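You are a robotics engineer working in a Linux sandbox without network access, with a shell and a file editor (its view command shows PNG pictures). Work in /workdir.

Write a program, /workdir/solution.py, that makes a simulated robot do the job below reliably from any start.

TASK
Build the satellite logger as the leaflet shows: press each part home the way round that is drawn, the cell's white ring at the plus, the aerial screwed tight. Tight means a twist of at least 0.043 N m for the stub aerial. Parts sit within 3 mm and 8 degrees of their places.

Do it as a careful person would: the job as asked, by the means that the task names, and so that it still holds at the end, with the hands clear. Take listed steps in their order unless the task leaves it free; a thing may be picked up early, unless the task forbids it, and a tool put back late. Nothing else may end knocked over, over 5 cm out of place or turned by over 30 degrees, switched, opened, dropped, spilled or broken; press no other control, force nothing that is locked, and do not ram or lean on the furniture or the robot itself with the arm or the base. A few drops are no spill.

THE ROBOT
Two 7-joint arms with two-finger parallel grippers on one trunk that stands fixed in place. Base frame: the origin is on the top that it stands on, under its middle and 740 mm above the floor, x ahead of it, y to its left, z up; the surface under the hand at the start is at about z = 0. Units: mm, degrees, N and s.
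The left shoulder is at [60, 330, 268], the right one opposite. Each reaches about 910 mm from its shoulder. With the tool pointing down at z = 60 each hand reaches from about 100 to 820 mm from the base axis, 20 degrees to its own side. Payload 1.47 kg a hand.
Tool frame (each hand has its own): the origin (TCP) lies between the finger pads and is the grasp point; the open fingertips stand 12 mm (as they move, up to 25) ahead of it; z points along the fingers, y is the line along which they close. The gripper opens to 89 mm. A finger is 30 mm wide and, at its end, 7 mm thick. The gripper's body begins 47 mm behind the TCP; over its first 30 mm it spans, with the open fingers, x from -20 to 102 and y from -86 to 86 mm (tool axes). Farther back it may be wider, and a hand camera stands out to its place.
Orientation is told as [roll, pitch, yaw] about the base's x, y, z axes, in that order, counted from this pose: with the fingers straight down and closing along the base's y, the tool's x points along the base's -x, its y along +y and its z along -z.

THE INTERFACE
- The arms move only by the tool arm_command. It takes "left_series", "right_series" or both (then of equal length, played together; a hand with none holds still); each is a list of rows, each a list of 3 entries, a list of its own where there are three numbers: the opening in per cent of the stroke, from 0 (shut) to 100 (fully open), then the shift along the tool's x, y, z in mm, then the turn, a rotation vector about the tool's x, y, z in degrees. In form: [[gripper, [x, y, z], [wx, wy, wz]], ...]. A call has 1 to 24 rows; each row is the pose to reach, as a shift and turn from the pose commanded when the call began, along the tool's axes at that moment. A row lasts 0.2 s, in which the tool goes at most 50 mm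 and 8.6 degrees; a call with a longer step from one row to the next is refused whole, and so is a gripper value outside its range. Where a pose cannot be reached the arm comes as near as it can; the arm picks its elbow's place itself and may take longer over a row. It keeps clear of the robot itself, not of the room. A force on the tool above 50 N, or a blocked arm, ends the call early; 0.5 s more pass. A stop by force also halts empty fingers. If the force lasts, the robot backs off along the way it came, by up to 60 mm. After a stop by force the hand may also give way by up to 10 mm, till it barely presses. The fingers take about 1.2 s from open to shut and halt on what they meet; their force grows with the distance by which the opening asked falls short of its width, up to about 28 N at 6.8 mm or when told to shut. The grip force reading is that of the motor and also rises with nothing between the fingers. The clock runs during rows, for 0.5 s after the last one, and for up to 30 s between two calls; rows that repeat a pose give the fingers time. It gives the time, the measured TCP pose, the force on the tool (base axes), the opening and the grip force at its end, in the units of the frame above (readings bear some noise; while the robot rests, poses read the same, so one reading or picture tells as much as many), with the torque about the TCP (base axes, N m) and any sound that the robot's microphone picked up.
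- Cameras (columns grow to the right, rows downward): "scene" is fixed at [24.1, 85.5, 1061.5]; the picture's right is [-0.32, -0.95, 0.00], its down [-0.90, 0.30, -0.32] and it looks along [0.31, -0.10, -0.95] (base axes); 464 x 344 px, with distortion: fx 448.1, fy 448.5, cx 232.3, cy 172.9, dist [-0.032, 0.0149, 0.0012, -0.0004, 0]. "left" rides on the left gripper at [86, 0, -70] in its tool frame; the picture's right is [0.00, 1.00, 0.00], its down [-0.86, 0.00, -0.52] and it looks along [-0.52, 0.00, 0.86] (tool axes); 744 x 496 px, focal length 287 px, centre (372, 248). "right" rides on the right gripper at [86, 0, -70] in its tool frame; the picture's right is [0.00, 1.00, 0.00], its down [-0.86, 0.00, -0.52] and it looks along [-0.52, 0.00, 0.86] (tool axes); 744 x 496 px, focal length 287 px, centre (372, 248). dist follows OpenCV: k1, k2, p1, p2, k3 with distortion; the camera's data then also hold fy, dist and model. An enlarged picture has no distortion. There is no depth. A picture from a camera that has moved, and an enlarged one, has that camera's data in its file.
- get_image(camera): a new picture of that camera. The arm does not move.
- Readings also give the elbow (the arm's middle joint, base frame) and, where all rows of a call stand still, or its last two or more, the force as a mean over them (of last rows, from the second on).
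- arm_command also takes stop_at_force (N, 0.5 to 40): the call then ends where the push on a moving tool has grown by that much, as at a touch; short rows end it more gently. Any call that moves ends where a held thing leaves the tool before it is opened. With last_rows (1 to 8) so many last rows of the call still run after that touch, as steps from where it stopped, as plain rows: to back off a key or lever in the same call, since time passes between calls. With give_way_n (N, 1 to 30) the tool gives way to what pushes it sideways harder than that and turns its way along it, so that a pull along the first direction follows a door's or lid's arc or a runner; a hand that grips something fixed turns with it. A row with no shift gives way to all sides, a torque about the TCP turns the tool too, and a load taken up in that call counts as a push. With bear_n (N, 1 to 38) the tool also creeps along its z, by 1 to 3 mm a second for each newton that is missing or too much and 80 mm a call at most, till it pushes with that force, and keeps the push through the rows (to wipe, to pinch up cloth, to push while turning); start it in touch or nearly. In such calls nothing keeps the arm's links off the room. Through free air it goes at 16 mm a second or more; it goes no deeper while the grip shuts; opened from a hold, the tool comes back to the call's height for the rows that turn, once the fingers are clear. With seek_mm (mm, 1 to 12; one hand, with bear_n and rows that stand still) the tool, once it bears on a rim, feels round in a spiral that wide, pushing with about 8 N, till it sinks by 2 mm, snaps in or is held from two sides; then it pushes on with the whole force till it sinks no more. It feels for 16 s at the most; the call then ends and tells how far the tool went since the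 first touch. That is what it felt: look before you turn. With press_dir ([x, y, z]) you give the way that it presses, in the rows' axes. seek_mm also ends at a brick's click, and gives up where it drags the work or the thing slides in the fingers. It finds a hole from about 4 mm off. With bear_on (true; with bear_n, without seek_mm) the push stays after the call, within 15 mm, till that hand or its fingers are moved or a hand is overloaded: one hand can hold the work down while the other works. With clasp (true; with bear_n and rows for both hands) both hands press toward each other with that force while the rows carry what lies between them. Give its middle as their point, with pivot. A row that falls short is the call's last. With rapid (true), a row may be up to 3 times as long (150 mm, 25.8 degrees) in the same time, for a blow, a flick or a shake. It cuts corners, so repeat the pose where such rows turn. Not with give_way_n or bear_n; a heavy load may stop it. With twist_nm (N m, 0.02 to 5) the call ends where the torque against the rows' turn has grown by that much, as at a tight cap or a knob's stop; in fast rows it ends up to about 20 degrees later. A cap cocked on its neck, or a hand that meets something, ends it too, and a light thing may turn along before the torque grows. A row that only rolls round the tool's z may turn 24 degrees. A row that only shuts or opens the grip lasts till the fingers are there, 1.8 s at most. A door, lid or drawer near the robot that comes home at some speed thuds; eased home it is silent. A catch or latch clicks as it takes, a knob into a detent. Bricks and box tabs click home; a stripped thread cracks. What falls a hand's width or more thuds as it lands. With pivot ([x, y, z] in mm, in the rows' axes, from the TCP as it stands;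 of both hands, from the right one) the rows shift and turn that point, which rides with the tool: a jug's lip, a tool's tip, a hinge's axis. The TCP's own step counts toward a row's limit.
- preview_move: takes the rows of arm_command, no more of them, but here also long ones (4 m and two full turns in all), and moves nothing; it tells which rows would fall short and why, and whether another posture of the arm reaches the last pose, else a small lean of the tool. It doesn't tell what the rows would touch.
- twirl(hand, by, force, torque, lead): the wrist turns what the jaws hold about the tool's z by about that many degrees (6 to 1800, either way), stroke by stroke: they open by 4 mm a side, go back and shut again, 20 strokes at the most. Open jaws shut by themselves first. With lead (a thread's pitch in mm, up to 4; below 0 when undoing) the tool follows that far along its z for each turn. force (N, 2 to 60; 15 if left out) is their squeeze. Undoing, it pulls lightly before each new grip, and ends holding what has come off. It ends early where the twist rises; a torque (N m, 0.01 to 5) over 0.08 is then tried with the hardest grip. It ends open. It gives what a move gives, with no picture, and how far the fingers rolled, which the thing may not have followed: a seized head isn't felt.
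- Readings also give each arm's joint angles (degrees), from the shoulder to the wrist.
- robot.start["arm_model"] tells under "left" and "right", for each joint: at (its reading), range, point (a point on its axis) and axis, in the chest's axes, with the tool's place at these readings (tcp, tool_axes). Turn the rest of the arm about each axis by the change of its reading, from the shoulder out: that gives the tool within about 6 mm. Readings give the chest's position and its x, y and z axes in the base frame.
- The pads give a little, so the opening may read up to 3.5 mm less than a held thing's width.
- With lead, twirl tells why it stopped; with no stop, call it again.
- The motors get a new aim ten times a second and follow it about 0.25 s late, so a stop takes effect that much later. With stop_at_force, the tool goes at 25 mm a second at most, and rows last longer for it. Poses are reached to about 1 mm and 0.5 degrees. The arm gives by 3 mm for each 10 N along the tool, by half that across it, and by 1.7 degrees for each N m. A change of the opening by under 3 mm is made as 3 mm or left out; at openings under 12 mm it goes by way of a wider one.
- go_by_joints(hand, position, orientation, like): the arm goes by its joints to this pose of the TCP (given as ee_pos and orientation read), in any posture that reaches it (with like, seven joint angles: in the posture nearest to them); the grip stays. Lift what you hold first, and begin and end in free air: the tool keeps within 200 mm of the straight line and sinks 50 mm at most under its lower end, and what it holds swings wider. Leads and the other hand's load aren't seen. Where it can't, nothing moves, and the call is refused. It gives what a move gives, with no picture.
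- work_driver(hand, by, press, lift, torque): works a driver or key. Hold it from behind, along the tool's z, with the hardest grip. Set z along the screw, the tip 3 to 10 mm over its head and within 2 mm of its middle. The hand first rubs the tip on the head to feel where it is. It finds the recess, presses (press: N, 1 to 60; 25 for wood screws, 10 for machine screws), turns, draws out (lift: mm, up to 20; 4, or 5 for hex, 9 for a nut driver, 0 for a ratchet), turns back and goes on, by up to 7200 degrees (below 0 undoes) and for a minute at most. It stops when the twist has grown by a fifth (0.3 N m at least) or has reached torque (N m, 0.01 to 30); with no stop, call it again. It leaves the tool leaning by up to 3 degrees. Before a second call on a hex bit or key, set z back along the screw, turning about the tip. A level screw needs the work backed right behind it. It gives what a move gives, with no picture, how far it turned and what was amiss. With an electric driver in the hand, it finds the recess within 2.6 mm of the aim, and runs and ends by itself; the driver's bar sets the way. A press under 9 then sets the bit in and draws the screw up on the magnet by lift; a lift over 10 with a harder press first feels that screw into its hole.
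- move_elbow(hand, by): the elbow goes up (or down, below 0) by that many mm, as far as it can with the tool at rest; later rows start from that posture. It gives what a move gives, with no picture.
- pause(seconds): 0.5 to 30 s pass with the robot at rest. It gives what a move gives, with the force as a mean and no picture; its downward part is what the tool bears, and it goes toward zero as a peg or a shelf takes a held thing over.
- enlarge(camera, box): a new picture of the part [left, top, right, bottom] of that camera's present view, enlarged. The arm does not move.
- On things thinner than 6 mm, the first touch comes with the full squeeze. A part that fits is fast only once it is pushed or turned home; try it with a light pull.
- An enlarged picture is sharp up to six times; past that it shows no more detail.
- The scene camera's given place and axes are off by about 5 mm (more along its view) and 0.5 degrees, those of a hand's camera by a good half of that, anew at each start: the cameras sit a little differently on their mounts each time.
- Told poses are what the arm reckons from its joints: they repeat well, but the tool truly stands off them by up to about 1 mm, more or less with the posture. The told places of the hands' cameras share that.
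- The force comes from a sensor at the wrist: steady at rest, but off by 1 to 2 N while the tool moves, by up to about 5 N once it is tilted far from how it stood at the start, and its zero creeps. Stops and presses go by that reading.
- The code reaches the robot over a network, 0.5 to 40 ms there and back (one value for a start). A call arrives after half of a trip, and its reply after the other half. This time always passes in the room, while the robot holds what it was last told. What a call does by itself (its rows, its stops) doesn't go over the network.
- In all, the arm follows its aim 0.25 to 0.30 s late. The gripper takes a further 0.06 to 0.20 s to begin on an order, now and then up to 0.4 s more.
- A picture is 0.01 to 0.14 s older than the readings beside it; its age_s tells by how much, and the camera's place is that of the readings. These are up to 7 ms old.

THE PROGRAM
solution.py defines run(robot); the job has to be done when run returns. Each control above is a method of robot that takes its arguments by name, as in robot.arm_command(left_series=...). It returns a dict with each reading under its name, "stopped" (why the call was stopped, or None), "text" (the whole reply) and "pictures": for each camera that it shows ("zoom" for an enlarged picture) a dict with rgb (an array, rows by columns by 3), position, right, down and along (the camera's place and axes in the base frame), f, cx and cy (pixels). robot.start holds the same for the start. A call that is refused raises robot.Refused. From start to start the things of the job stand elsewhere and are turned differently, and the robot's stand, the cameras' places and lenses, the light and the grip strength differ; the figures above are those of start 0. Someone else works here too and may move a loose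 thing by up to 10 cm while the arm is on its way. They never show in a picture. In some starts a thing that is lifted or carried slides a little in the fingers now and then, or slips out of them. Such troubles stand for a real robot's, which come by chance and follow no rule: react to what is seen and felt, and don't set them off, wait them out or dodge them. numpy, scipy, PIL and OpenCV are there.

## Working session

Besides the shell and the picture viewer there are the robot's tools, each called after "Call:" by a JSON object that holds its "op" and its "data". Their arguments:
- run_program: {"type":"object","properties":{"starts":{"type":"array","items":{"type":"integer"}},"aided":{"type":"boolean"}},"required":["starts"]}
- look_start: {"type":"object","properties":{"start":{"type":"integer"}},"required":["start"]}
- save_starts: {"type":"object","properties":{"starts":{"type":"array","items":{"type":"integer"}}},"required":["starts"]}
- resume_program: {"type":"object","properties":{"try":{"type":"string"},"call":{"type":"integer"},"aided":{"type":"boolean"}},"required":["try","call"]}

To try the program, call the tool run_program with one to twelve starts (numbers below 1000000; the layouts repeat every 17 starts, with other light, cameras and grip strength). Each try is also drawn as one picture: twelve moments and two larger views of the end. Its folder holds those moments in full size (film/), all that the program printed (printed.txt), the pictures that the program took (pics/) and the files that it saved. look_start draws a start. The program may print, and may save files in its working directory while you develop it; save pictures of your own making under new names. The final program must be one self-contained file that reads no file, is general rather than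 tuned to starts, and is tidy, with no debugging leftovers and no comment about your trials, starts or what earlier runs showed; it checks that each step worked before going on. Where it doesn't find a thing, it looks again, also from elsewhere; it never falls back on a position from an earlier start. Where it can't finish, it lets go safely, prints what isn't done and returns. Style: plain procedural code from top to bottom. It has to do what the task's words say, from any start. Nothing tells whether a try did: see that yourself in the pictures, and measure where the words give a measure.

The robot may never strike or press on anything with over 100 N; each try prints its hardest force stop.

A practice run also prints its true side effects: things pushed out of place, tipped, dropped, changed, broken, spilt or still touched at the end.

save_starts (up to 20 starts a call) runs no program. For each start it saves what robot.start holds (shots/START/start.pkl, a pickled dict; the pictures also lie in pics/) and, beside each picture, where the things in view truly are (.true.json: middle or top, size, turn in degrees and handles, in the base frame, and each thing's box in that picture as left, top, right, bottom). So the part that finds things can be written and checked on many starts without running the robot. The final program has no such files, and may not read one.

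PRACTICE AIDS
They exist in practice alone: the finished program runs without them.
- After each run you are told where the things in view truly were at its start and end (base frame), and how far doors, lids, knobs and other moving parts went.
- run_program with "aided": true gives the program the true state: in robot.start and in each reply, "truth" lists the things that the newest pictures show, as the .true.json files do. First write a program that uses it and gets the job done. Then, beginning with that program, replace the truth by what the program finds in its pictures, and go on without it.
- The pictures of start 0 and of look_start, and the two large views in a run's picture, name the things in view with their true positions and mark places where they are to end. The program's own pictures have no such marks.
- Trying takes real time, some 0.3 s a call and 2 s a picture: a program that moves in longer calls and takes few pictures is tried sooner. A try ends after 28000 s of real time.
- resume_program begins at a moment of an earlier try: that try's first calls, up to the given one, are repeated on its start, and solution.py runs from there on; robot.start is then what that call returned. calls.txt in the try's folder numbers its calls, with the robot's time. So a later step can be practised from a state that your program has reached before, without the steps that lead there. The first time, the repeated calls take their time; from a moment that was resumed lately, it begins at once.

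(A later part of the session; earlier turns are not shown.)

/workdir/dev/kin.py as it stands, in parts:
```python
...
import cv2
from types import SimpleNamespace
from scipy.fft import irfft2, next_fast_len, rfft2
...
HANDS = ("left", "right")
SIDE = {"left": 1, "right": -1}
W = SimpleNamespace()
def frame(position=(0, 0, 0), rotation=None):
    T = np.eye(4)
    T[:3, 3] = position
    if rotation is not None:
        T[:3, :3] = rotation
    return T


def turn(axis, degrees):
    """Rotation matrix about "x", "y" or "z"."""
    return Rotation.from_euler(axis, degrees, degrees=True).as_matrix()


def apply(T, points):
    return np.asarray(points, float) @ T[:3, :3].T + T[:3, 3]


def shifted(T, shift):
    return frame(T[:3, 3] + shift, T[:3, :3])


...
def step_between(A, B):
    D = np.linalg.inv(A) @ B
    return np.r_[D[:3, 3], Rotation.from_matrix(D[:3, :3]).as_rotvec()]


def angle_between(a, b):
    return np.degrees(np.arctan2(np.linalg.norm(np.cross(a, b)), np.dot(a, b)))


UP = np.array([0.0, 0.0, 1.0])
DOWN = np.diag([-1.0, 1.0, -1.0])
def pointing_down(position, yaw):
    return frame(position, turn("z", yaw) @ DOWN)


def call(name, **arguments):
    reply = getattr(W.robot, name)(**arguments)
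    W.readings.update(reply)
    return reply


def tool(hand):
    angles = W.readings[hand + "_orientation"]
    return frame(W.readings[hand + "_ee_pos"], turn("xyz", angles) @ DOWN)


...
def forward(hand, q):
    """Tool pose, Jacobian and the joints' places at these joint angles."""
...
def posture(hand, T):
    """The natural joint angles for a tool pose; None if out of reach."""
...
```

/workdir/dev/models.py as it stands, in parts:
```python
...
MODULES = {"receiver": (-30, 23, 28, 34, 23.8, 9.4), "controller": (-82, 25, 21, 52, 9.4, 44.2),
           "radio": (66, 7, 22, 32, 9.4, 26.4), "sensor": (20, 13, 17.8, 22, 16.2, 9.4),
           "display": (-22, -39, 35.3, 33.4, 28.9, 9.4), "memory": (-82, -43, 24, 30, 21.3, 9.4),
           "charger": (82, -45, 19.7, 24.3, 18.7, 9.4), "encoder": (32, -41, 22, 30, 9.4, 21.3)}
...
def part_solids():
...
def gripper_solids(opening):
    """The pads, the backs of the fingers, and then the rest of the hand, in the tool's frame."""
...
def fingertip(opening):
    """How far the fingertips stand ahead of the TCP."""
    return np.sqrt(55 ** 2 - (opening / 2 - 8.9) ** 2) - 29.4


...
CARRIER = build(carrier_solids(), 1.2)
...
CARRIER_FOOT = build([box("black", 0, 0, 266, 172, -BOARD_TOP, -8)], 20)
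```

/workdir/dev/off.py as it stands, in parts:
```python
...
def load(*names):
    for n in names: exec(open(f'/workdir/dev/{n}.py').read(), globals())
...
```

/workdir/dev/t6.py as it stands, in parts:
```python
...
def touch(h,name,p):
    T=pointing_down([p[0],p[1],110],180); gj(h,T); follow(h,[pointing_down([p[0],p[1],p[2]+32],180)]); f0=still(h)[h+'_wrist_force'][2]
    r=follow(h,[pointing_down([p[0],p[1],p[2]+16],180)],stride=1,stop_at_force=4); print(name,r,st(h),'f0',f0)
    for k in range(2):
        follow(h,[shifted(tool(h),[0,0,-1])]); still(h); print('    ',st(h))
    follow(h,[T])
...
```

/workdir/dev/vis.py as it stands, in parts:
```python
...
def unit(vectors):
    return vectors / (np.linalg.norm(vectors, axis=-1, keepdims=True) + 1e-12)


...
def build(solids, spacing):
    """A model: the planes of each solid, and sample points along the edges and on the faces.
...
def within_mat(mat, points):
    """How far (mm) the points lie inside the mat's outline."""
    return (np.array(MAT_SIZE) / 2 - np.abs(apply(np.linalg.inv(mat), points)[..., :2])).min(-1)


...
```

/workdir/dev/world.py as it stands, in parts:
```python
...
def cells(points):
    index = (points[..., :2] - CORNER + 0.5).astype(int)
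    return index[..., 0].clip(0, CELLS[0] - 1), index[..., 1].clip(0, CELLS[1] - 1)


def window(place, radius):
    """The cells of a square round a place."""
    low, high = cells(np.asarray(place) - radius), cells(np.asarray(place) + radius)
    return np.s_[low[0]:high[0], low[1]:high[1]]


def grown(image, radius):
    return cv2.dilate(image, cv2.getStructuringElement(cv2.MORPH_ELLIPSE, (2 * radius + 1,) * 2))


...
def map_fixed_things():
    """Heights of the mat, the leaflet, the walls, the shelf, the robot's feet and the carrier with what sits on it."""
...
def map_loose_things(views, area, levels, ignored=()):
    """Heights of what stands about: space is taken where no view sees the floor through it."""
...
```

View /workdir/tmp/a.png

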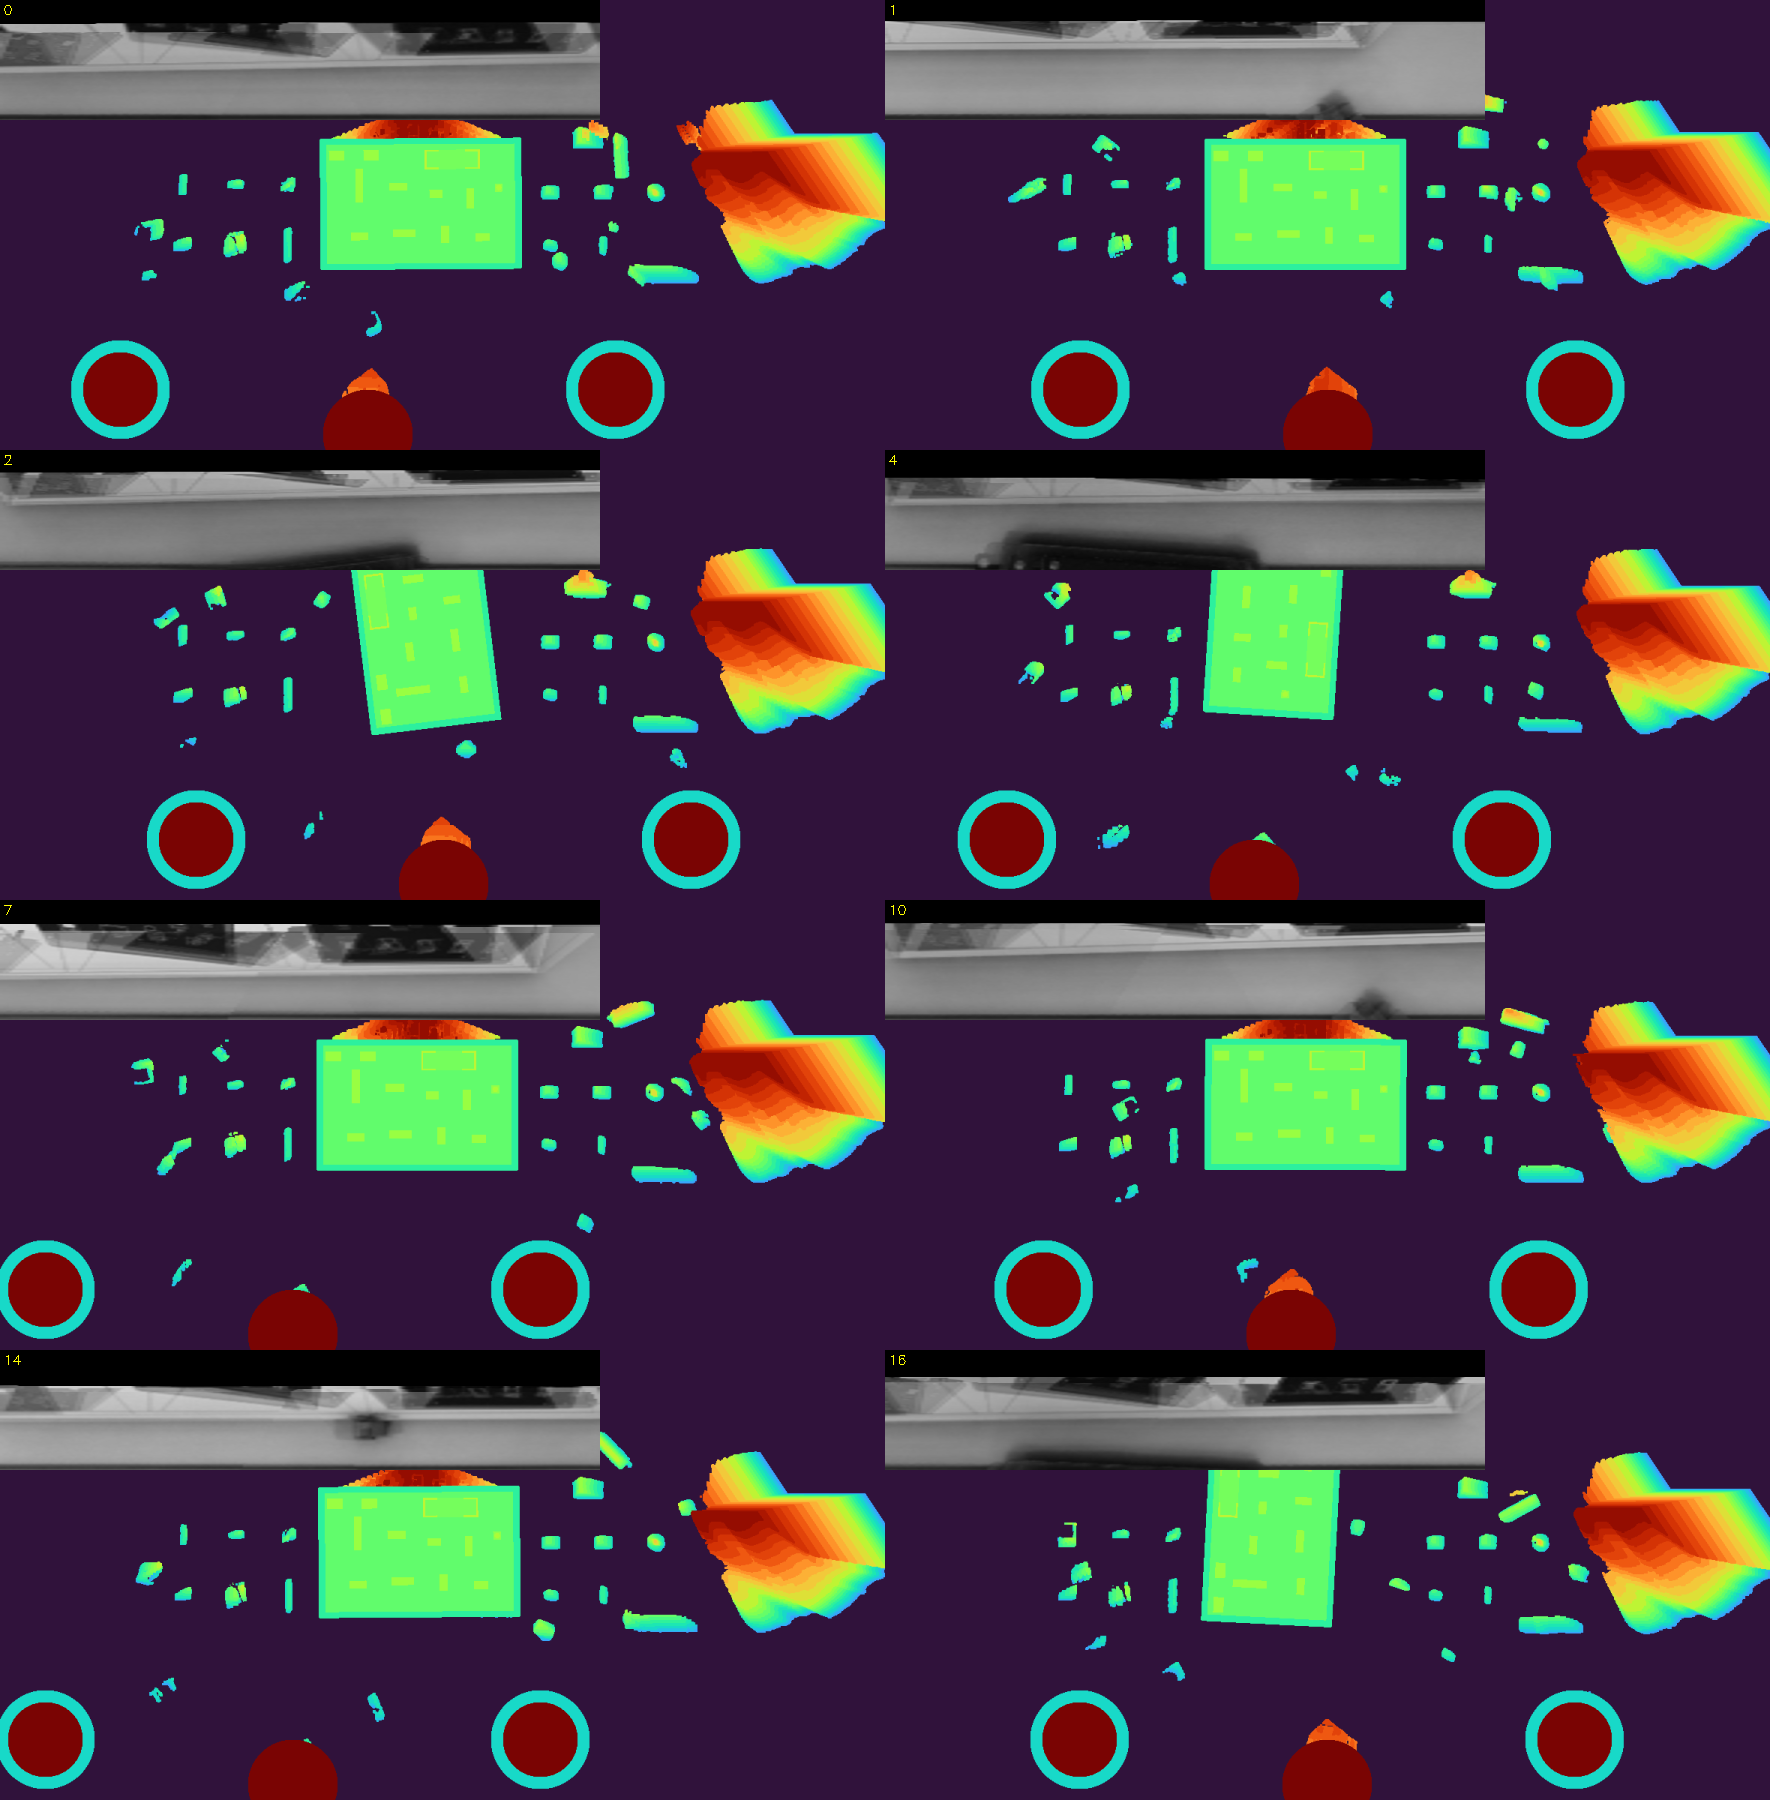

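```bash
cd /workdir; cat >> dev/models.py <<'E'


def make_part(name, solids, held_by=0):
    """A part's model; it is gripped by one of its solids."""
    part = build(solids, 0.7)
    part.name, part.rough, part.grip, part.round = name, build(solids, 1.2), solids[held_by], solids[0].sides > 4
    part.middle = np.average([solid.middle for solid in solids], axis=0, weights=[solid.half.prod() for solid in solids])
    return part


PARTS = {name: make_part(name, solids, int(name == "aerial")) for name, solids in part_solids().items()}
# The leaflet's steps: the part, its seat on the carrier, and how far it goes in from its first touch.
STEPS = ([("terminal", frame([x, 65, 9.6]), 7) for x in (-112, -66)]
         + [("cell", frame([42, 59, 12], turn("y", 90)), 10)]
         + [(name, frame([*MODULES[name][:2], 10.3]), 7.1) for name in MODULES]
         + [("knob", frame([*MODULES["encoder"][:2], 23]), 10), ("aerial", frame([104, 21, 7]), 6.5)])
E
cat > dev/mot.py <<'E'


# ---------------------------------------------------------------- room for the hand and the arm

CRUISE = 130.0
AROUND = np.array([[0, 0, -1]] + [[np.cos(a), np.sin(a), -0.3] for a in np.arange(8) * np.pi / 4])


class Trouble(Exception):
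    """A step went wrong in a way that a new attempt may mend."""


@cache
def gripper(opening):
    """A model of the fingers, with points on their tips and all over the hand."""
    solids = gripper_solids(opening)
    fingers, body = build(solids[:6], 50), build(solids[4:], 8)
    near = build(solids[:4], 2.5).edges[:, :3]
    fingers.tips = near[near[:, 2] > fingertip(opening) - 12]
    fingers.points = np.vstack([near, body.edges[:, :3], body.faces[:, :3]])
    return fingers


def crowding(points):
    """Cost of where each set of points lies: infinite in fixed things, high in loose ones."""
    index = cells(points)
    room = (points[..., 2] - W.fixed[index]).min(-1)
    sunk = (W.loose[index] - points[..., 2]).clip(0, 8)
    return np.where(room < 0.6, np.inf, np.exp(-room.clip(0) / 0.8)) + 0.08 * sunk.max(-1) + 0.006 * sunk.sum(-1)


def limbs(hand, q):
    """The tool's pose, and the middles of balls that cover the arm from the elbow to the hand."""
    T, _, places = forward(hand, q)
    return T, np.vstack([np.linspace(places[3], places[4], 5), np.linspace(places[6], apply(T, [0, 0, -110]), 3)])


def other(hand):
    return HANDS[hand == "left"]


def arm_is_clear(hand, q):
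    balls = limbs(hand, q)[1]
    points = balls[:, None] + 60 * AROUND
    apart = np.linalg.norm(balls[:, None] - limbs(other(hand), W.parking[other(hand)])[1], axis=-1).min()
    return apart > 150 and (points[..., 2] > W.fixed[cells(points)]).all()


def strain(hand, T):
    """Cost of the arm's posture at a tool pose; infinite where it is out of reach or touches something."""
    q = posture(hand, T)
    if q is None:
        return np.inf
    ranges = np.array(W.robot.start["arm_model"][hand]["range"])
    margins = np.r_[q - ranges[:, 0], ranges[:, 1] - q, q[3] - 25, abs(q[5]) - 5]
    if margins.min() < 4 or not arm_is_clear(hand, q):
        return np.inf
    return np.exp(-margins / 9).sum() + (q[4] / 170) ** 2 + (q[1] / 110) ** 2


# ---------------------------------------------------------------- moving

def command(hand, steps, **options):
    rows = [[W.opening[hand] / 0.888, list(step[:3]), list(np.degrees(step[3:]))] for step in steps]
    return call("arm_command", **{hand + "_series": rows}, **options)


def keep_still(hand, rows=2, **options):
    return command(hand, np.zeros((rows, 6)), **options)


def move(hand, T, stride=40.0, **options):
    """Go straight to a tool pose; tells why it stopped, if it did."""
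    step = step_between(tool(hand), T)
    count = int(max(np.linalg.norm(step[:3]) / stride, np.degrees(np.linalg.norm(step[3:])) / 7)) + 1
    stopped = command(hand, np.linspace(0, step, count + 1)[1:25], **options)["stopped"]
    return stopped or (move(hand, T, stride, **options) if count > 24 else None)


def shift(hand, by, **options):
    return move(hand, shifted(tool(hand), by), **options)


def settle(hand, T):
    """Go to a tool pose and work off what friction in the joints leaves over."""
    stopped = move(hand, T)
    for _ in range(4):
        error = step_between(tool(hand), T)
        if stopped or np.linalg.norm(error * [1, 1, 1, 30, 30, 30]) < 0.4:
            break
        stopped = command(hand, [0.6 * error])["stopped"]
    if stopped or np.linalg.norm(tool(hand)[:3, 3] - T[:3, 3]) > 2.5:
        raise Trouble("the hand did not get to its place")


def open_to(hand, opening):
    W.opening[hand] = min(opening, 88.8)
    keep_still(hand)


def width(hand):
    return W.readings[hand + "_width"]


def force(hand):
    return np.array(W.readings[hand + "_wrist_force"], float)


def raised(T, height):
    return shifted(T, max(0, height - T[2, 3]) * UP)


def sweep_is_clear(hand, first, last):
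    """Whether the hand, with what it may hold, and the arm stay clear on the way between two postures."""
    for q in np.linspace(first, last, int(np.abs(last - first).max() / 6) + 3)[1:-1]:
        points = apply(forward(hand, q)[0], gripper(round(W.opening[hand] or 30)).points) - 25 * UP
        index = cells(points)
        if (points[:, 2] < np.maximum(W.fixed[index], W.loose[index].clip(45))).any() or not arm_is_clear(hand, q):
            return False
    return True


def swing(hand, T):
    angles = Rotation.from_matrix(T[:3, :3] @ DOWN).as_euler("xyz", degrees=True)
    return call("go_by_joints", hand=hand, position=list(T[:3, 3]), orientation=list(angles), like=list(posture(hand, T)))["stopped"]


def travel(hand, T):
    """Rise, swing over to above a tool pose by the joints, and come down on it."""
    if hand != W.active:
        park(W.active)
        W.active = hand
    here, middle = tool(hand), pointing_down([380, 250 * SIDE[hand], 300], 180)
    routes = [[raised(here, height), raised(T, height)] for height in (CRUISE, 170, 220, 280, 350)]
    routes += [[raised(here, height), middle, raised(T, height)] for height in (200, 280, 350)]
    for route in routes:
        postures = [posture(hand, pose) for pose in route]
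        if all(q is not None for q in postures) and all(sweep_is_clear(hand, a, b) for a, b in zip(postures, postures[1:])):
            break
    else:
        raise Trouble("no clear way for the arm")
    stopped = route[0][2, 3] > here[2, 3] + 5 and move(hand, route[0])
    for pose in route[1:]:
        stopped = stopped or swing(hand, pose)
    if stopped or (route[-1][2, 3] > T[2, 3] + 1 and move(hand, T)):
        raise Trouble("stopped on the way")


def parking_pose(hand):
    aside = np.clip(SIDE[hand] * W.mat[1, 3] + 450, 380, 500)
    return pointing_down([290, SIDE[hand] * aside, 320], 90 * SIDE[hand])


def park(hand):
    travel(hand, parking_pose(hand))
E
cat > dev/plan.py <<'E'


# ---------------------------------------------------------------- choosing a grasp

ASIDE, DEPTH = (values.ravel() for values in np.meshgrid(np.arange(-15, 16, 1.5), np.arange(-6, 13, 0.75)))
FLIP = frame(rotation=turn("z", 180))


def best_grasp(part, axis, lean, P, cost_at_goal):
    """The best grasp, in the part's frame, that closes along its x or y axis and leans about that axis."""
    solid, closing = part.grip, np.eye(3)[axis]
    ahead = Rotation.from_rotvec(lean * closing, degrees=True).apply(-UP)
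    R, size = np.c_[np.cross(closing, ahead), closing, ahead], 2 * solid.half[axis]
    spots = np.array([solid.half * (a * (not part.round) * np.eye(3)[1 - axis] + b * UP)
                      for a in np.linspace(-1, 1, 11) for b in np.linspace(-1, 1, 11)])
    local = spots @ R
    cover = ((15.5 - np.abs(local[:, 0] - ASIDE[:, None])) / 3).clip(0, 1) * ((DEPTH[:, None] - local[:, 2]) / 4).clip(0, 1)
    share = cover.mean(1) + 1e-9
    off_centre = cover @ (local[:, 0] + (solid.middle - part.middle) @ R[:, 0]) / len(spots) / share
    origins = solid.middle + np.outer(ASIDE, R[:, 0]) + np.outer(DEPTH - fingertip(size), ahead)
    cost = np.where(share < 0.15, np.inf, -np.log(share)) + (off_centre / 12) ** 2 + (ASIDE / 25) ** 2 + 0.005 * DEPTH
    cost += cost_at_goal(origins[:, None] + gripper(round(size + 2)).tips @ R.T)
    options = []
    for play in (5, 9):
        back = (fingertip(size) - fingertip(size + play)) * ahead
        total = cost + crowding(apply(P, (origins + back)[:, None] + gripper(round(size + play)).tips @ R.T)) + 1.5 / play
        options.append(SimpleNamespace(cost=total.min(), pose=frame(origins[total.argmin()], R), size=size, opening=size + play))
    return min(options, key=lambda option: option.cost)


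def hand_cost(T, opening):
    """Cost of the hand at a pose and on its last stretch towards it."""
    points = gripper(round(opening)).points
    return crowding(apply(T, points + [[[0, 0, 0]], [[0, 0, -22]]])).max() + (angle_between(T[:3, 2], -UP) / 60) ** 2


def rests(part, axis):
    """The angles about its x or y axis at which the part rests on a level top."""
    outline = part.hull[:, [1 - axis, 2]] - part.middle[[1 - axis, 2]]
    outline = outline[ConvexHull(outline).vertices]
    angles = []
    for a, b in zip(outline, np.roll(outline, -1, axis=0)):
        along = unit(b - a)
        if min(-a @ along, b @ along) > 0.14 * abs(a @ [along[1], -along[0]]):
            angles.append(np.degrees(np.arctan2(along[1], along[0])) * (1 if axis else -1))
    return angles


def standing(part, R, place):
    """Pose of the part, turned by R, on the floor at a place."""
    return frame(np.r_[place[:2] - (R @ part.middle)[:2], place[2] - (part.hull @ R[2]).min()], R)


def twins(part, P):
    """The poses in which the part looks the same as in P, as far as they matter for a grasp."""
    if not part.round:
        return [P]
    if abs(P[2, 2]) > 0.9:
        return [P @ frame(rotation=turn("z", yaw)) for yaw in range(0, 180, 30)]
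    level = unit(np.cross(UP, P[:3, 2]))
    return [frame(P[:3, 3], np.c_[np.cross(level, P[:3, 2]), level, P[:3, 2]])]


def reaches(P, grasp):
    """Both ways round and with both hands: the cost, the hand and the grasp's pose in the part's frame."""
    for G in (grasp.pose, grasp.pose @ FLIP):
        cost = grasp.cost + hand_cost(P @ G, grasp.opening)
        cost += sum(3 * np.exp(-np.linalg.norm(step_between(P @ G, T) * [1, 1, 1, 20, 20, 20]) / 8) for T in W.failed)
        for hand in HANDS if cost < np.inf else ():
            total = cost + strain(hand, P @ G) + 0.15 * (hand != W.active)
            if total < np.inf:
                yield total, hand, G


def direct_plans(part, P, seat):
    """Ways to take the part so that it goes into its seat with the fingers pointing down."""
    lean = -np.degrees(np.arctan2(seat[2, 0], seat[2, 2]))
    for start in twins(part, P):
        for axis in (1,) if part.round else (0, 1):
            grasp = best_grasp(part, axis, lean, start, lambda points: crowding(apply(seat, points)))
            goals = twins(part, seat) + [T @ FLIP for T in twins(part, seat)] if part.round and lean == 0 else [seat]
            for cost, hand, G in reaches(start, grasp):
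                ends = [hand_cost(goal @ G, grasp.size + 5) + strain(hand, goal @ G) for goal in goals]
                yield SimpleNamespace(cost=cost + min(ends), hand=hand, start=start, grasp=G, size=grasp.size,
                                      opening=grasp.opening, goal=goals[np.argmin(ends)], direct=True)


def free_places(near):
    """Some bare, level places, the nearest to a point first."""
    edges = grown(W.floor.astype(np.uint8), 1) > W.floor
    bare = (np.maximum(W.fixed, W.loose) <= W.floor) & ~edges & (GRID[..., 0] > 130) & (within_mat(W.mat, GRID) > -120)
    room = cv2.distanceTransform(bare.astype(np.uint8), cv2.DIST_L2, 5)
    merit = np.where(room > 22, room.clip(0, 42) + W.floor - np.linalg.norm(GRID - near, axis=-1) / 25, -np.inf)
    places = []
    while merit.max() > -np.inf and len(places) < 10:
        best = np.unravel_index(merit.argmax(), CELLS)
        places.append(GRID[best] + W.floor[best] * UP)
        merit[window(places[-1], 70)] = -np.inf
    return places


def staged_plans(part, P, seat):
    """Ways to take the part and set it down in the open, turned nearer to how it has to stand."""
    tilt, takes = angle_between(P[2, :3], seat[2, :3]), []
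    for start in twins(part, P):
        for axis in (1,) if part.round else (0, 1):
            for angle in rests(part, axis) if abs(start[2, axis]) < 0.4 else ():
                rest = standing(part, turn("xy"[axis], angle), np.zeros(3))
                left = angle_between(rest[2, :3], seat[2, :3])
                for lean in range(-180, 180, 5) if left < max(5, tilt - 20) else ():
                    ahead = turn("xy"[axis], lean) @ -UP
                    if max(start[2, :3] @ ahead, rest[2, :3] @ ahead) < -0.42 and (tilt > 10 or lean % 15 == 0):
                        grasp = best_grasp(part, axis, lean, start, lambda points: level_cost(apply(rest, points)))
                        for cost, hand, G in reaches(start, grasp):
                            cost += level_cost(apply(rest @ G, gripper(round(grasp.size + 5)).points)) + left / 30
                            takes.append((cost + (angle_between(rest[:3, :3] @ ahead, -UP) / 60) ** 2, hand, start, G, grasp, rest))
    places = free_places((P[:3, 3] + seat[:3, 3]) / 2)
    able = [hand for hand in HANDS if min(strain(hand, pointing_down(seat[:3, 3] + 20 * UP, yaw)) for yaw in (90, 270)) < 1.5]
    places = [place for place in places if any(270 < np.hypot(*(place[:2] - [60, 330 * SIDE[hand]])) < 620 for hand in able)] or places
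    for cost, hand, start, G, grasp, rest in sorted((take for take in takes if take[0] < np.inf), key=lambda take: take[0])[:4]:
        for rank, place in enumerate(places[:5]):
            for goal in (frame(place, turn("z", yaw)) @ rest for yaw in range(0, 360, 30)):
                end = crowding(apply(goal @ G, gripper(round(grasp.size + 5)).points))
                if end < np.inf:
                    yield SimpleNamespace(cost=cost + end + strain(hand, goal @ G) + 0.1 * rank + 1.5, hand=hand, start=start,
                                          grasp=G, size=grasp.size, opening=grasp.opening, goal=goal, direct=False)


def level_cost(points):
    """Cost of each set of points above a bare top at height zero."""
    room = points[..., 2].min(-1)
    return np.where(room < 0.8, np.inf, np.exp(-room.clip(0) / 0.8))


def choose_plan(part, P, seat):
    plans = list(direct_plans(part, P, seat))
    if min([plan.cost for plan in plans], default=np.inf) > 2.5:
        plans += staged_plans(part, P, seat)
    plans = [plan for plan in plans if plan.cost < np.inf]
    if not plans:
        raise Trouble("no way to grip it")
    return min(plans, key=lambda plan: plan.cost)
E
sed -i 's/^from types import SimpleNamespace/from functools import cache\nfrom types import SimpleNamespace/' dev/kin.py
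cat > tmp/w2.py <<'E'
exec(open('dev/off.py').read()); load('kin','vis','models','data','world','mot','plan')
for n,p in PARTS.items(): print(n,p.middle,[np.round(rests(p,a)) for a in (0,1)])
res=pickle.load(open('tmp/p5_0.pkl','rb'))+pickle.load(open('tmp/p5_1.pkl','rb'))
CAM=frame([86, 0, -70], np.array([[0, -0.8562, -0.5166], [1, 0, 0], [0, -0.5166, 0.8562]]))
for s in [int(a) for a in sys.argv[1:]]:
    D=DATA[s]; W.robot=SimpleNamespace(start=pickle.load(open(f'shots/{s}/start.pkl','rb'))); W.readings=dict(W.robot.start)
    tc=[x for x in D['things'] if 'carrier' in x['name']][0]; W.carrier=frame(np.r_[tc['centre'][:2],31.5],turn('z',tc['yaw']))
    W.mat=MATS[s]; W.leaflet=175; W.seated=[]; W.loose=np.zeros(CELLS,np.float32); W.failed=[]; W.active='left'
    map_fixed_things(); W.parking={h:posture(h,parking_pose(h)) for h in HANDS}
    V=[mv(s,p) for p in D['survey']]
    for v in V: v.blockers=[(gripper(89),v.told@np.linalg.inv(CAM))]
    map_loose_things(V,np.s_[230:830,int(W.mat[1,3]+950-620):int(W.mat[1,3]+950+560)],np.r_[np.arange(4,40,4),np.arange(40,170,10)],[(CARRIER,W.carrier),(CARRIER_FOOT,W.carrier)])
    L=W.loose.copy()
    for (s2,n,t,T) in res:
        if s2!=s or n=='aerial': continue
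        part=PARTS[n]; ps=[p for tt,p in D['close'] if tt['centre']==t['centre']][0]; W.loose=L.copy(); t0=time.time()
        map_loose_things([mv(s,p) for p in ps],window(T[:3,3],40),np.arange(2,60,2),[(part,T)])
        seat=W.carrier@[x for x in STEPS if x[0]==n][0][1]
        try: p=choose_plan(part,T,seat)
        except Trouble as e: print(s,n,e,T[:3,3]); continue
        A=p.start@p.grasp; B=p.goal@p.grasp
        print(s,n[:4],'tilt %.0f'%angle_between(T[2,:3],seat[2,:3]),p.hand,'direct' if p.direct else 'stage','cost %.2f size %.1f open %.1f'%(p.cost,p.size,p.opening),'tip',np.round(apply(p.grasp,[0,0,fingertip(p.size)]),1),'tool tilts %.0f %.0f'%(angle_between(A[:3,2],-UP),angle_between(B[:3,2],-UP)),'rest %.0f'%angle_between(p.goal[2,:3],seat[2,:3]),np.round(T[:2,3]),np.round(p.goal[:2,3]),'%.1fs'%(time.time()-t0))
E
python3 tmp/w2.py 0 2 7
```

```text
terminal [0.   0.   3.95] [array([  90.,   -0.,  -90., -180.]), array([ 90., 180., -90.,   0.])]
cell [ 0.   0.  -0.2] [array([  -0.,  -90., -180.,   90.]), array([  0.,  90., 180., -90.])]
receiver [0.   1.02 1.81] [array([  30.,   -0.,  -30., -180.]), array([ 63., 180., -63.,   0.])]
controller [ 0.    1.2  -1.93] [array([ -0., 176.]), array([ 46., 180., -46.,   0.])]
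radio [ 0.    1.29 -0.18] [array([  -0.,  -59., -180.]), array([ 45., 180., -45.,   0.])]
sensor [ 0.    0.01 -1.42] [array([  45.,   -0.,  -45., -180.]), array([ 71., 180., -71.,   0.])]
display [ 0.   -0.34 -0.36] [array([  30.,   -0.,  -30., -180.]), array([180.,   0.])]
memory [ 0.    1.05 -0.35] [array([  34.,   -0.,  -34., -180.]), array([ 67., 180., -67.,   0.])]
charger [ 0.07 -0.52 -1.08] [array([  41.,   -0.,  -41., -175.]), array([ 73., 180., -73.,   0.])]
encoder [0.   0.69 3.54] [array([  52.,   -0.,  -52., -119.,  119.]), array([  45.,  110.,  180., -110.,  -45.,    0.])]
knob [0.   0.   7.99] [array([  -0.,  -90., -180.,   90.]), array([  0.,  90., 180., -90.])]
aerial [ 0.    0.   26.25] [array([  -0., -180.]), array([  0., 180.])]
0 cont tilt 4 right stage cost 2.44 size 52.0 open 61.0 tip [ 7.5  0.  -3.9] tool tilts 4 0 rest 0 [189.  85.] [383. 107.] 1.2s
0 disp tilt 0 right direct cost 0.80 size 35.3 open 44.3 tip [ 0.   0.  -4.1] tool tilts 0 0 rest 0 [253. 176.] [269. -46.] 0.3s
0 sens tilt 0 left direct cost 0.38 size 22.0 open 31.0 tip [ 0.   0.  -4.4] tool tilts 0 0 rest 0 [333. 107.] [321. -88.] 0.2s
0 memo tilt 1 left direct cost 1.36 size 24.0 open 33.0 tip [ 0.   1.5 -3.7] tool tilts 1 0 rest 0 [149.  -6.] [265.  14.] 0.3s
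0 radi tilt 0 right direct cost 0.71 size 32.0 open 41.0 tip [ 0.   0.  -3.7] tool tilts 0 0 rest 0 [272. 291.] [ 315. -134.] 0.2s
0 char tilt 1 right direct cost 6.09 size 24.3 open 33.3 tip [ 3.   0.  -3.7] tool tilts 1 0 rest 0 [ 363. -449.] [ 263. -150.] 1.5s
0 encoder no way to grip it [ 209.48 -359.73   18.78]
0 terminal no way to grip it [ 450.17 -216.34   14.85]
0 term tilt 87 right stage cost 8.10 size 16.9 open 25.9 tip [ 0.  -7.4  4. ] tool tilts 52 35 rest 0 [ 232. -253.] [ 436. -105.] 0.9s
0 knob tilt 0 left direct cost 1.06 size 15.5 open 24.5 tip [0.  0.  3.4] tool tilts 0 0 rest 0 [ 278. -327.] [ 267. -100.] 0.4s
0 cell tilt 83 right stage cost 2.99 size 18.4 open 27.4 tip [ 5.   0.  -0.4] tool tilts 2 5 rest 0 [ 367. -337.] [ 436. -167.] 1.5s
2 cont tilt 7 left stage cost 3.84 size 52.0 open 61.0 tip [-6.6  0.  -0.8] tool tilts 22 15 rest 0 [ 84. 171.] [309. 149.] 0.7s
2 disp tilt 1 right direct cost 0.84 size 35.3 open 44.3 tip [ 0.   0.  -4.1] tool tilts 1 0 rest 0 [252. 278.] [330. -18.] 0.1s
2 sens tilt 1 left direct cost 0.50 size 22.0 open 31.0 tip [ 0.   0.  -4.4] tool tilts 1 0 rest 0 [332. 208.] [365.  38.] 0.1s
2 memo tilt 0 left direct cost 0.47 size 30.0 open 39.0 tip [ 0.   0.  -3.7] tool tilts 0 0 rest 0 [380. 304.] [271. -30.] 0.1s
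2 radi tilt 44 left direct cost 1.82 size 32.0 open 41.0 tip [10.5  0.  -3.7] tool tilts 44 0 rest 0 [356. 369.] [412.  38.] 0.1s
2 term tilt 90 right stage cost 5.97 size 16.9 open 25.9 tip [ 0.  -8.2  2.6] tool tilts 60 30 rest 0 [382. 161.] [300. 147.] 1.2s
2 encoder no way to grip it [181.01 -30.23  10.61]
2 term tilt 91 right stage cost 18.87 size 16.9 open 25.9 tip [ 0.  -8.7  3.1] tool tilts 56 35 rest 0 [ 378. -260.] [ 364. -105.] 0.6s
2 cell tilt 90 left stage cost 2.77 size 18.4 open 27.4 tip [ 4.5  0.  -0.9] tool tilts 0 0 rest 0 [ 394. -192.] [ 395. -101.] 1.3s
7 disp tilt 20 right direct cost 1.12 size 35.3 open 44.3 tip [ 0.   0.  -4.1] tool tilts 20 0 rest 0 [252.  78.] [ 269. -146.] 0.2s
7 rece tilt 30 right stage cost 3.12 size 28.0 open 37.0 tip [ 0.  -2.3 -3.4] tool tilts 20 10 rest 0 [228. 170.] [371.  43.] 1.3s
7 sens tilt 0 left direct cost 0.37 size 22.0 open 31.0 tip [ 0.   0.  -4.4] tool tilts 0 0 rest 0 [332.   7.] [ 321. -188.] 0.1s
7 memo tilt 1 left direct cost 0.35 size 30.0 open 39.0 tip [ 0.   0.  -3.7] tool tilts 1 0 rest 0 [378.  91.] [265. -86.] 0.1s
7 radi tilt 1 left direct cost 0.54 size 32.0 open 41.0 tip [ 0.   0.  -3.7] tool tilts 1 0 rest 0 [351. 199.] [ 315. -234.] 0.1s
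7 char tilt 1 right stage cost 4.67 size 24.3 open 33.3 tip [ 0.   0.  -3.7] tool tilts 1 0 rest 0 [ 286. -545.] [ 437. -126.] 1.2s
7 enco tilt 112 right stage cost 11.63 size 30.0 open 39.0 tip [-0.9  0.  11.9] tool tilts 7 60 rest 45 [ 333. -519.] [435. -27.] 0.8s
7 term tilt 91 right stage cost 7.10 size 16.9 open 25.9 tip [0.  9.5 1.8] tool tilts 61 30 rest 0 [ 444. -251.] [ 436. -153.] 0.8s
7 knob tilt 1 left direct cost 1.27 size 15.5 open 20.5 tip [12.   0.   3.4] tool tilts 1 0 rest 0 [ 190. -234.] [ 267. -200.] 0.4s
7 cell tilt 178 right stage cost 2.93 size 18.4 open 27.4 tip [ 4.5  0.  -0.9] tool tilts 0 0 rest 0 [ 425. -449.] [ 423. -333.] 1.9s
```

```bash
cd /workdir; cat > tmp/w3.py <<'E'
exec(open('dev/off.py').read()); load('kin','vis','models','world','mot','plan')
W.fixed=np.zeros(CELLS,np.float32); W.loose=W.fixed.copy()
for n,axis,a0,a1 in (('terminal',0,90,0),('terminal',1,90,0),('encoder',1,110,45),('encoder',1,45,0),('encoder',1,110,0),('receiver',0,30,0),('charger',1,73,0),('knob',1,90,0),('aerial',1,90,0)):
    part=PARTS[n]; P=standing(part,turn('xy'[axis],a0),np.array([300.,0,0])); rest=standing(part,turn('xy'[axis],a1),np.zeros(3))
    print(n,axis,a0,a1)
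    for lean in range(-a0,-a1+1,10 if a0-a1<80 else 5):
        g=best_grasp(part,axis,lean,P,lambda p:level_cost(apply(rest,p)))
        if g.cost<np.inf:
            c=[(hand_cost(P@G,g.opening),level_cost(apply(rest@G,gripper(round(g.size+5)).points))) for G in (g.pose,g.pose@FLIP)]
            if np.isfinite(np.sum(c,1)).any(): print('  ',lean,'%.2f'%g.cost,np.round(apply(g.pose,[0,0,fingertip(g.size)]),1),np.round(c,2).tolist())
E
python3 tmp/w3.py
```

```text
terminal 0 90 0
   -65 2.20 [0.  1.4 8.8] [[0.35, inf], [0.35, 0.06]]
   -60 2.54 [0.  1.9 7.6] [[0.65, inf], [0.65, 0.12]]
   -40 2.47 [0.  7.2 3.4] [[0.8, 0.32], [inf, 0.32]]
   -35 2.21 [0.  8.2 2.5] [[0.92, 0.24], [inf, 0.24]]
   -30 1.98 [0.  8.2 2.6] [[1.22, 0.05], [inf, 0.05]]
   -25 1.74 [0.  9.2 1.3] [[1.31, 0.06], [inf, 0.06]]
terminal 1 90 0
   -65 1.49 [-0.   0.   8.1] [[0.26, inf], [0.26, 0.14]]
   -60 1.68 [-0.5  0.   8.5] [[0.46, inf], [0.46, 0.04]]
   -55 1.86 [-1.8  0.   7.7] [[0.52, inf], [0.52, 0.04]]
   -50 1.97 [-2.7  0.   6.7] [[0.68, inf], [0.68, 0.05]]
   -45 2.00 [-4.8  0.   4.9] [[0.62, 0.18], [0.62, 0.18]]
   -40 1.90 [-5.6  0.   3.7] [[0.76, 0.21], [inf, 0.21]]
   -35 1.77 [-6.6  0.   2.8] [[0.9, 0.19], [inf, 0.19]]
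   -30 1.60 [-6.5  0.   2.7] [[1.15, 0.05], [inf, 0.05]]
   -25 1.43 [-7.5  0.   1.3] [[1.26, 0.07], [inf, 0.07]]
encoder 1 110 45
   -110 0.90 [ 2.2  0.  14.4] [[0.0, inf], [0.0, 0.05]]
   -100 1.05 [ 1.1  0.  11.7] [[0.04, inf], [0.04, 0.03]]
   -90 1.26 [0.8 0.  8.3] [[0.15, 0.08], [0.15, 0.05]]
   -80 1.41 [-1.  0.  4.] [[0.27, 0.04], [0.27, 0.04]]
   -70 1.47 [-1.2  0.  -0.4] [[0.48, 0.07], [0.48, 0.07]]
   -60 1.37 [-2.4  0.  -4.8] [[0.71, 0.05], [inf, 0.05]]
   -50 1.07 [-2.3  0.  -9. ] [[1.02, 0.08], [inf, 0.08]]
encoder 1 45 0
   -45 1.39 [9.5 0.  4. ] [[0.0, 0.24], [0.0, 0.14]]
   -35 1.43 [6.2 0.  2.4] [[0.05, 0.07], [0.05, 0.07]]
   -25 1.62 [ 0.6  0.  -0.6] [[0.17, 0.15], [0.17, 0.15]]
   -15 1.34 [-5.2  0.  -2.9] [[0.31, 0.12], [0.31, 0.12]]
   -5 1.06 [-8.6  0.  -3.7] [[0.55, 0.01], [0.55, 0.01]]
encoder 1 110 0
receiver 0 30 0
   -30 1.57 [ 0.  -7.1  0.6] [[0.0, 0.18], [0.0, 0.18]]
   -20 1.26 [ 0.  -4.1 -1.7] [[0.05, 0.14], [0.05, 0.14]]
   -10 0.93 [ 0.   2.3 -3.4] [[0.2, 0.05], [0.2, 0.05]]
   0 1.02 [ 0.   6.  -2.9] [[0.37, 0.0], [0.37, 0.0]]
charger 1 73 0
   -63 1.11 [6.8 0.  7.5] [[0.06, inf], [0.06, 0.08]]
   -53 1.43 [3.6 0.  5.6] [[0.15, inf], [0.15, 0.13]]
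   -43 1.88 [1.2 0.  3.9] [[0.32, 0.1], [0.32, 0.1]]
   -33 2.33 [-2.1  0.   1.2] [[0.51, 0.21], [0.51, 0.21]]
   -23 2.17 [-4.1  0.  -1. ] [[0.85, 0.16], [inf, 0.16]]
   -13 1.24 [-6.8  0.  -3.1] [[1.1, 0.09], [inf, 0.09]]
knob 1 90 0
   -25 2.41 [-8.1  0.   7.5] [[1.28, 0.31], [inf, 0.31]]
aerial 1 90 0
   -65 2.42 [-1.3  0.  16. ] [[0.58, inf], [0.58, 0.1]]
   -60 2.47 [-2.8  0.  15.2] [[0.54, inf], [0.54, 0.12]]
   -55 2.34 [-3.8  0.  14.2] [[0.67, inf], [0.67, 0.17]]
   -50 2.21 [-5.   0.  13.4] [[0.73, inf], [0.73, 0.16]]
   -45 2.14 [-6.4  0.  12.8] [[0.74, 0.11], [0.74, 0.11]]
   -40 2.03 [-6.7  0.  13.3] [[1.06, 0.02], [inf, 0.02]]
   -35 1.92 [-7.8  0.  12.5] [[1.1, 0.01], [inf, 0.01]]
   -30 1.86 [-8.7  0.  11.1] [[1.2, 0.02], [inf, 0.02]]
   -25 1.69 [-9.2  0.  11.9] [[1.42, 0.0], [inf, 0.0]]
```

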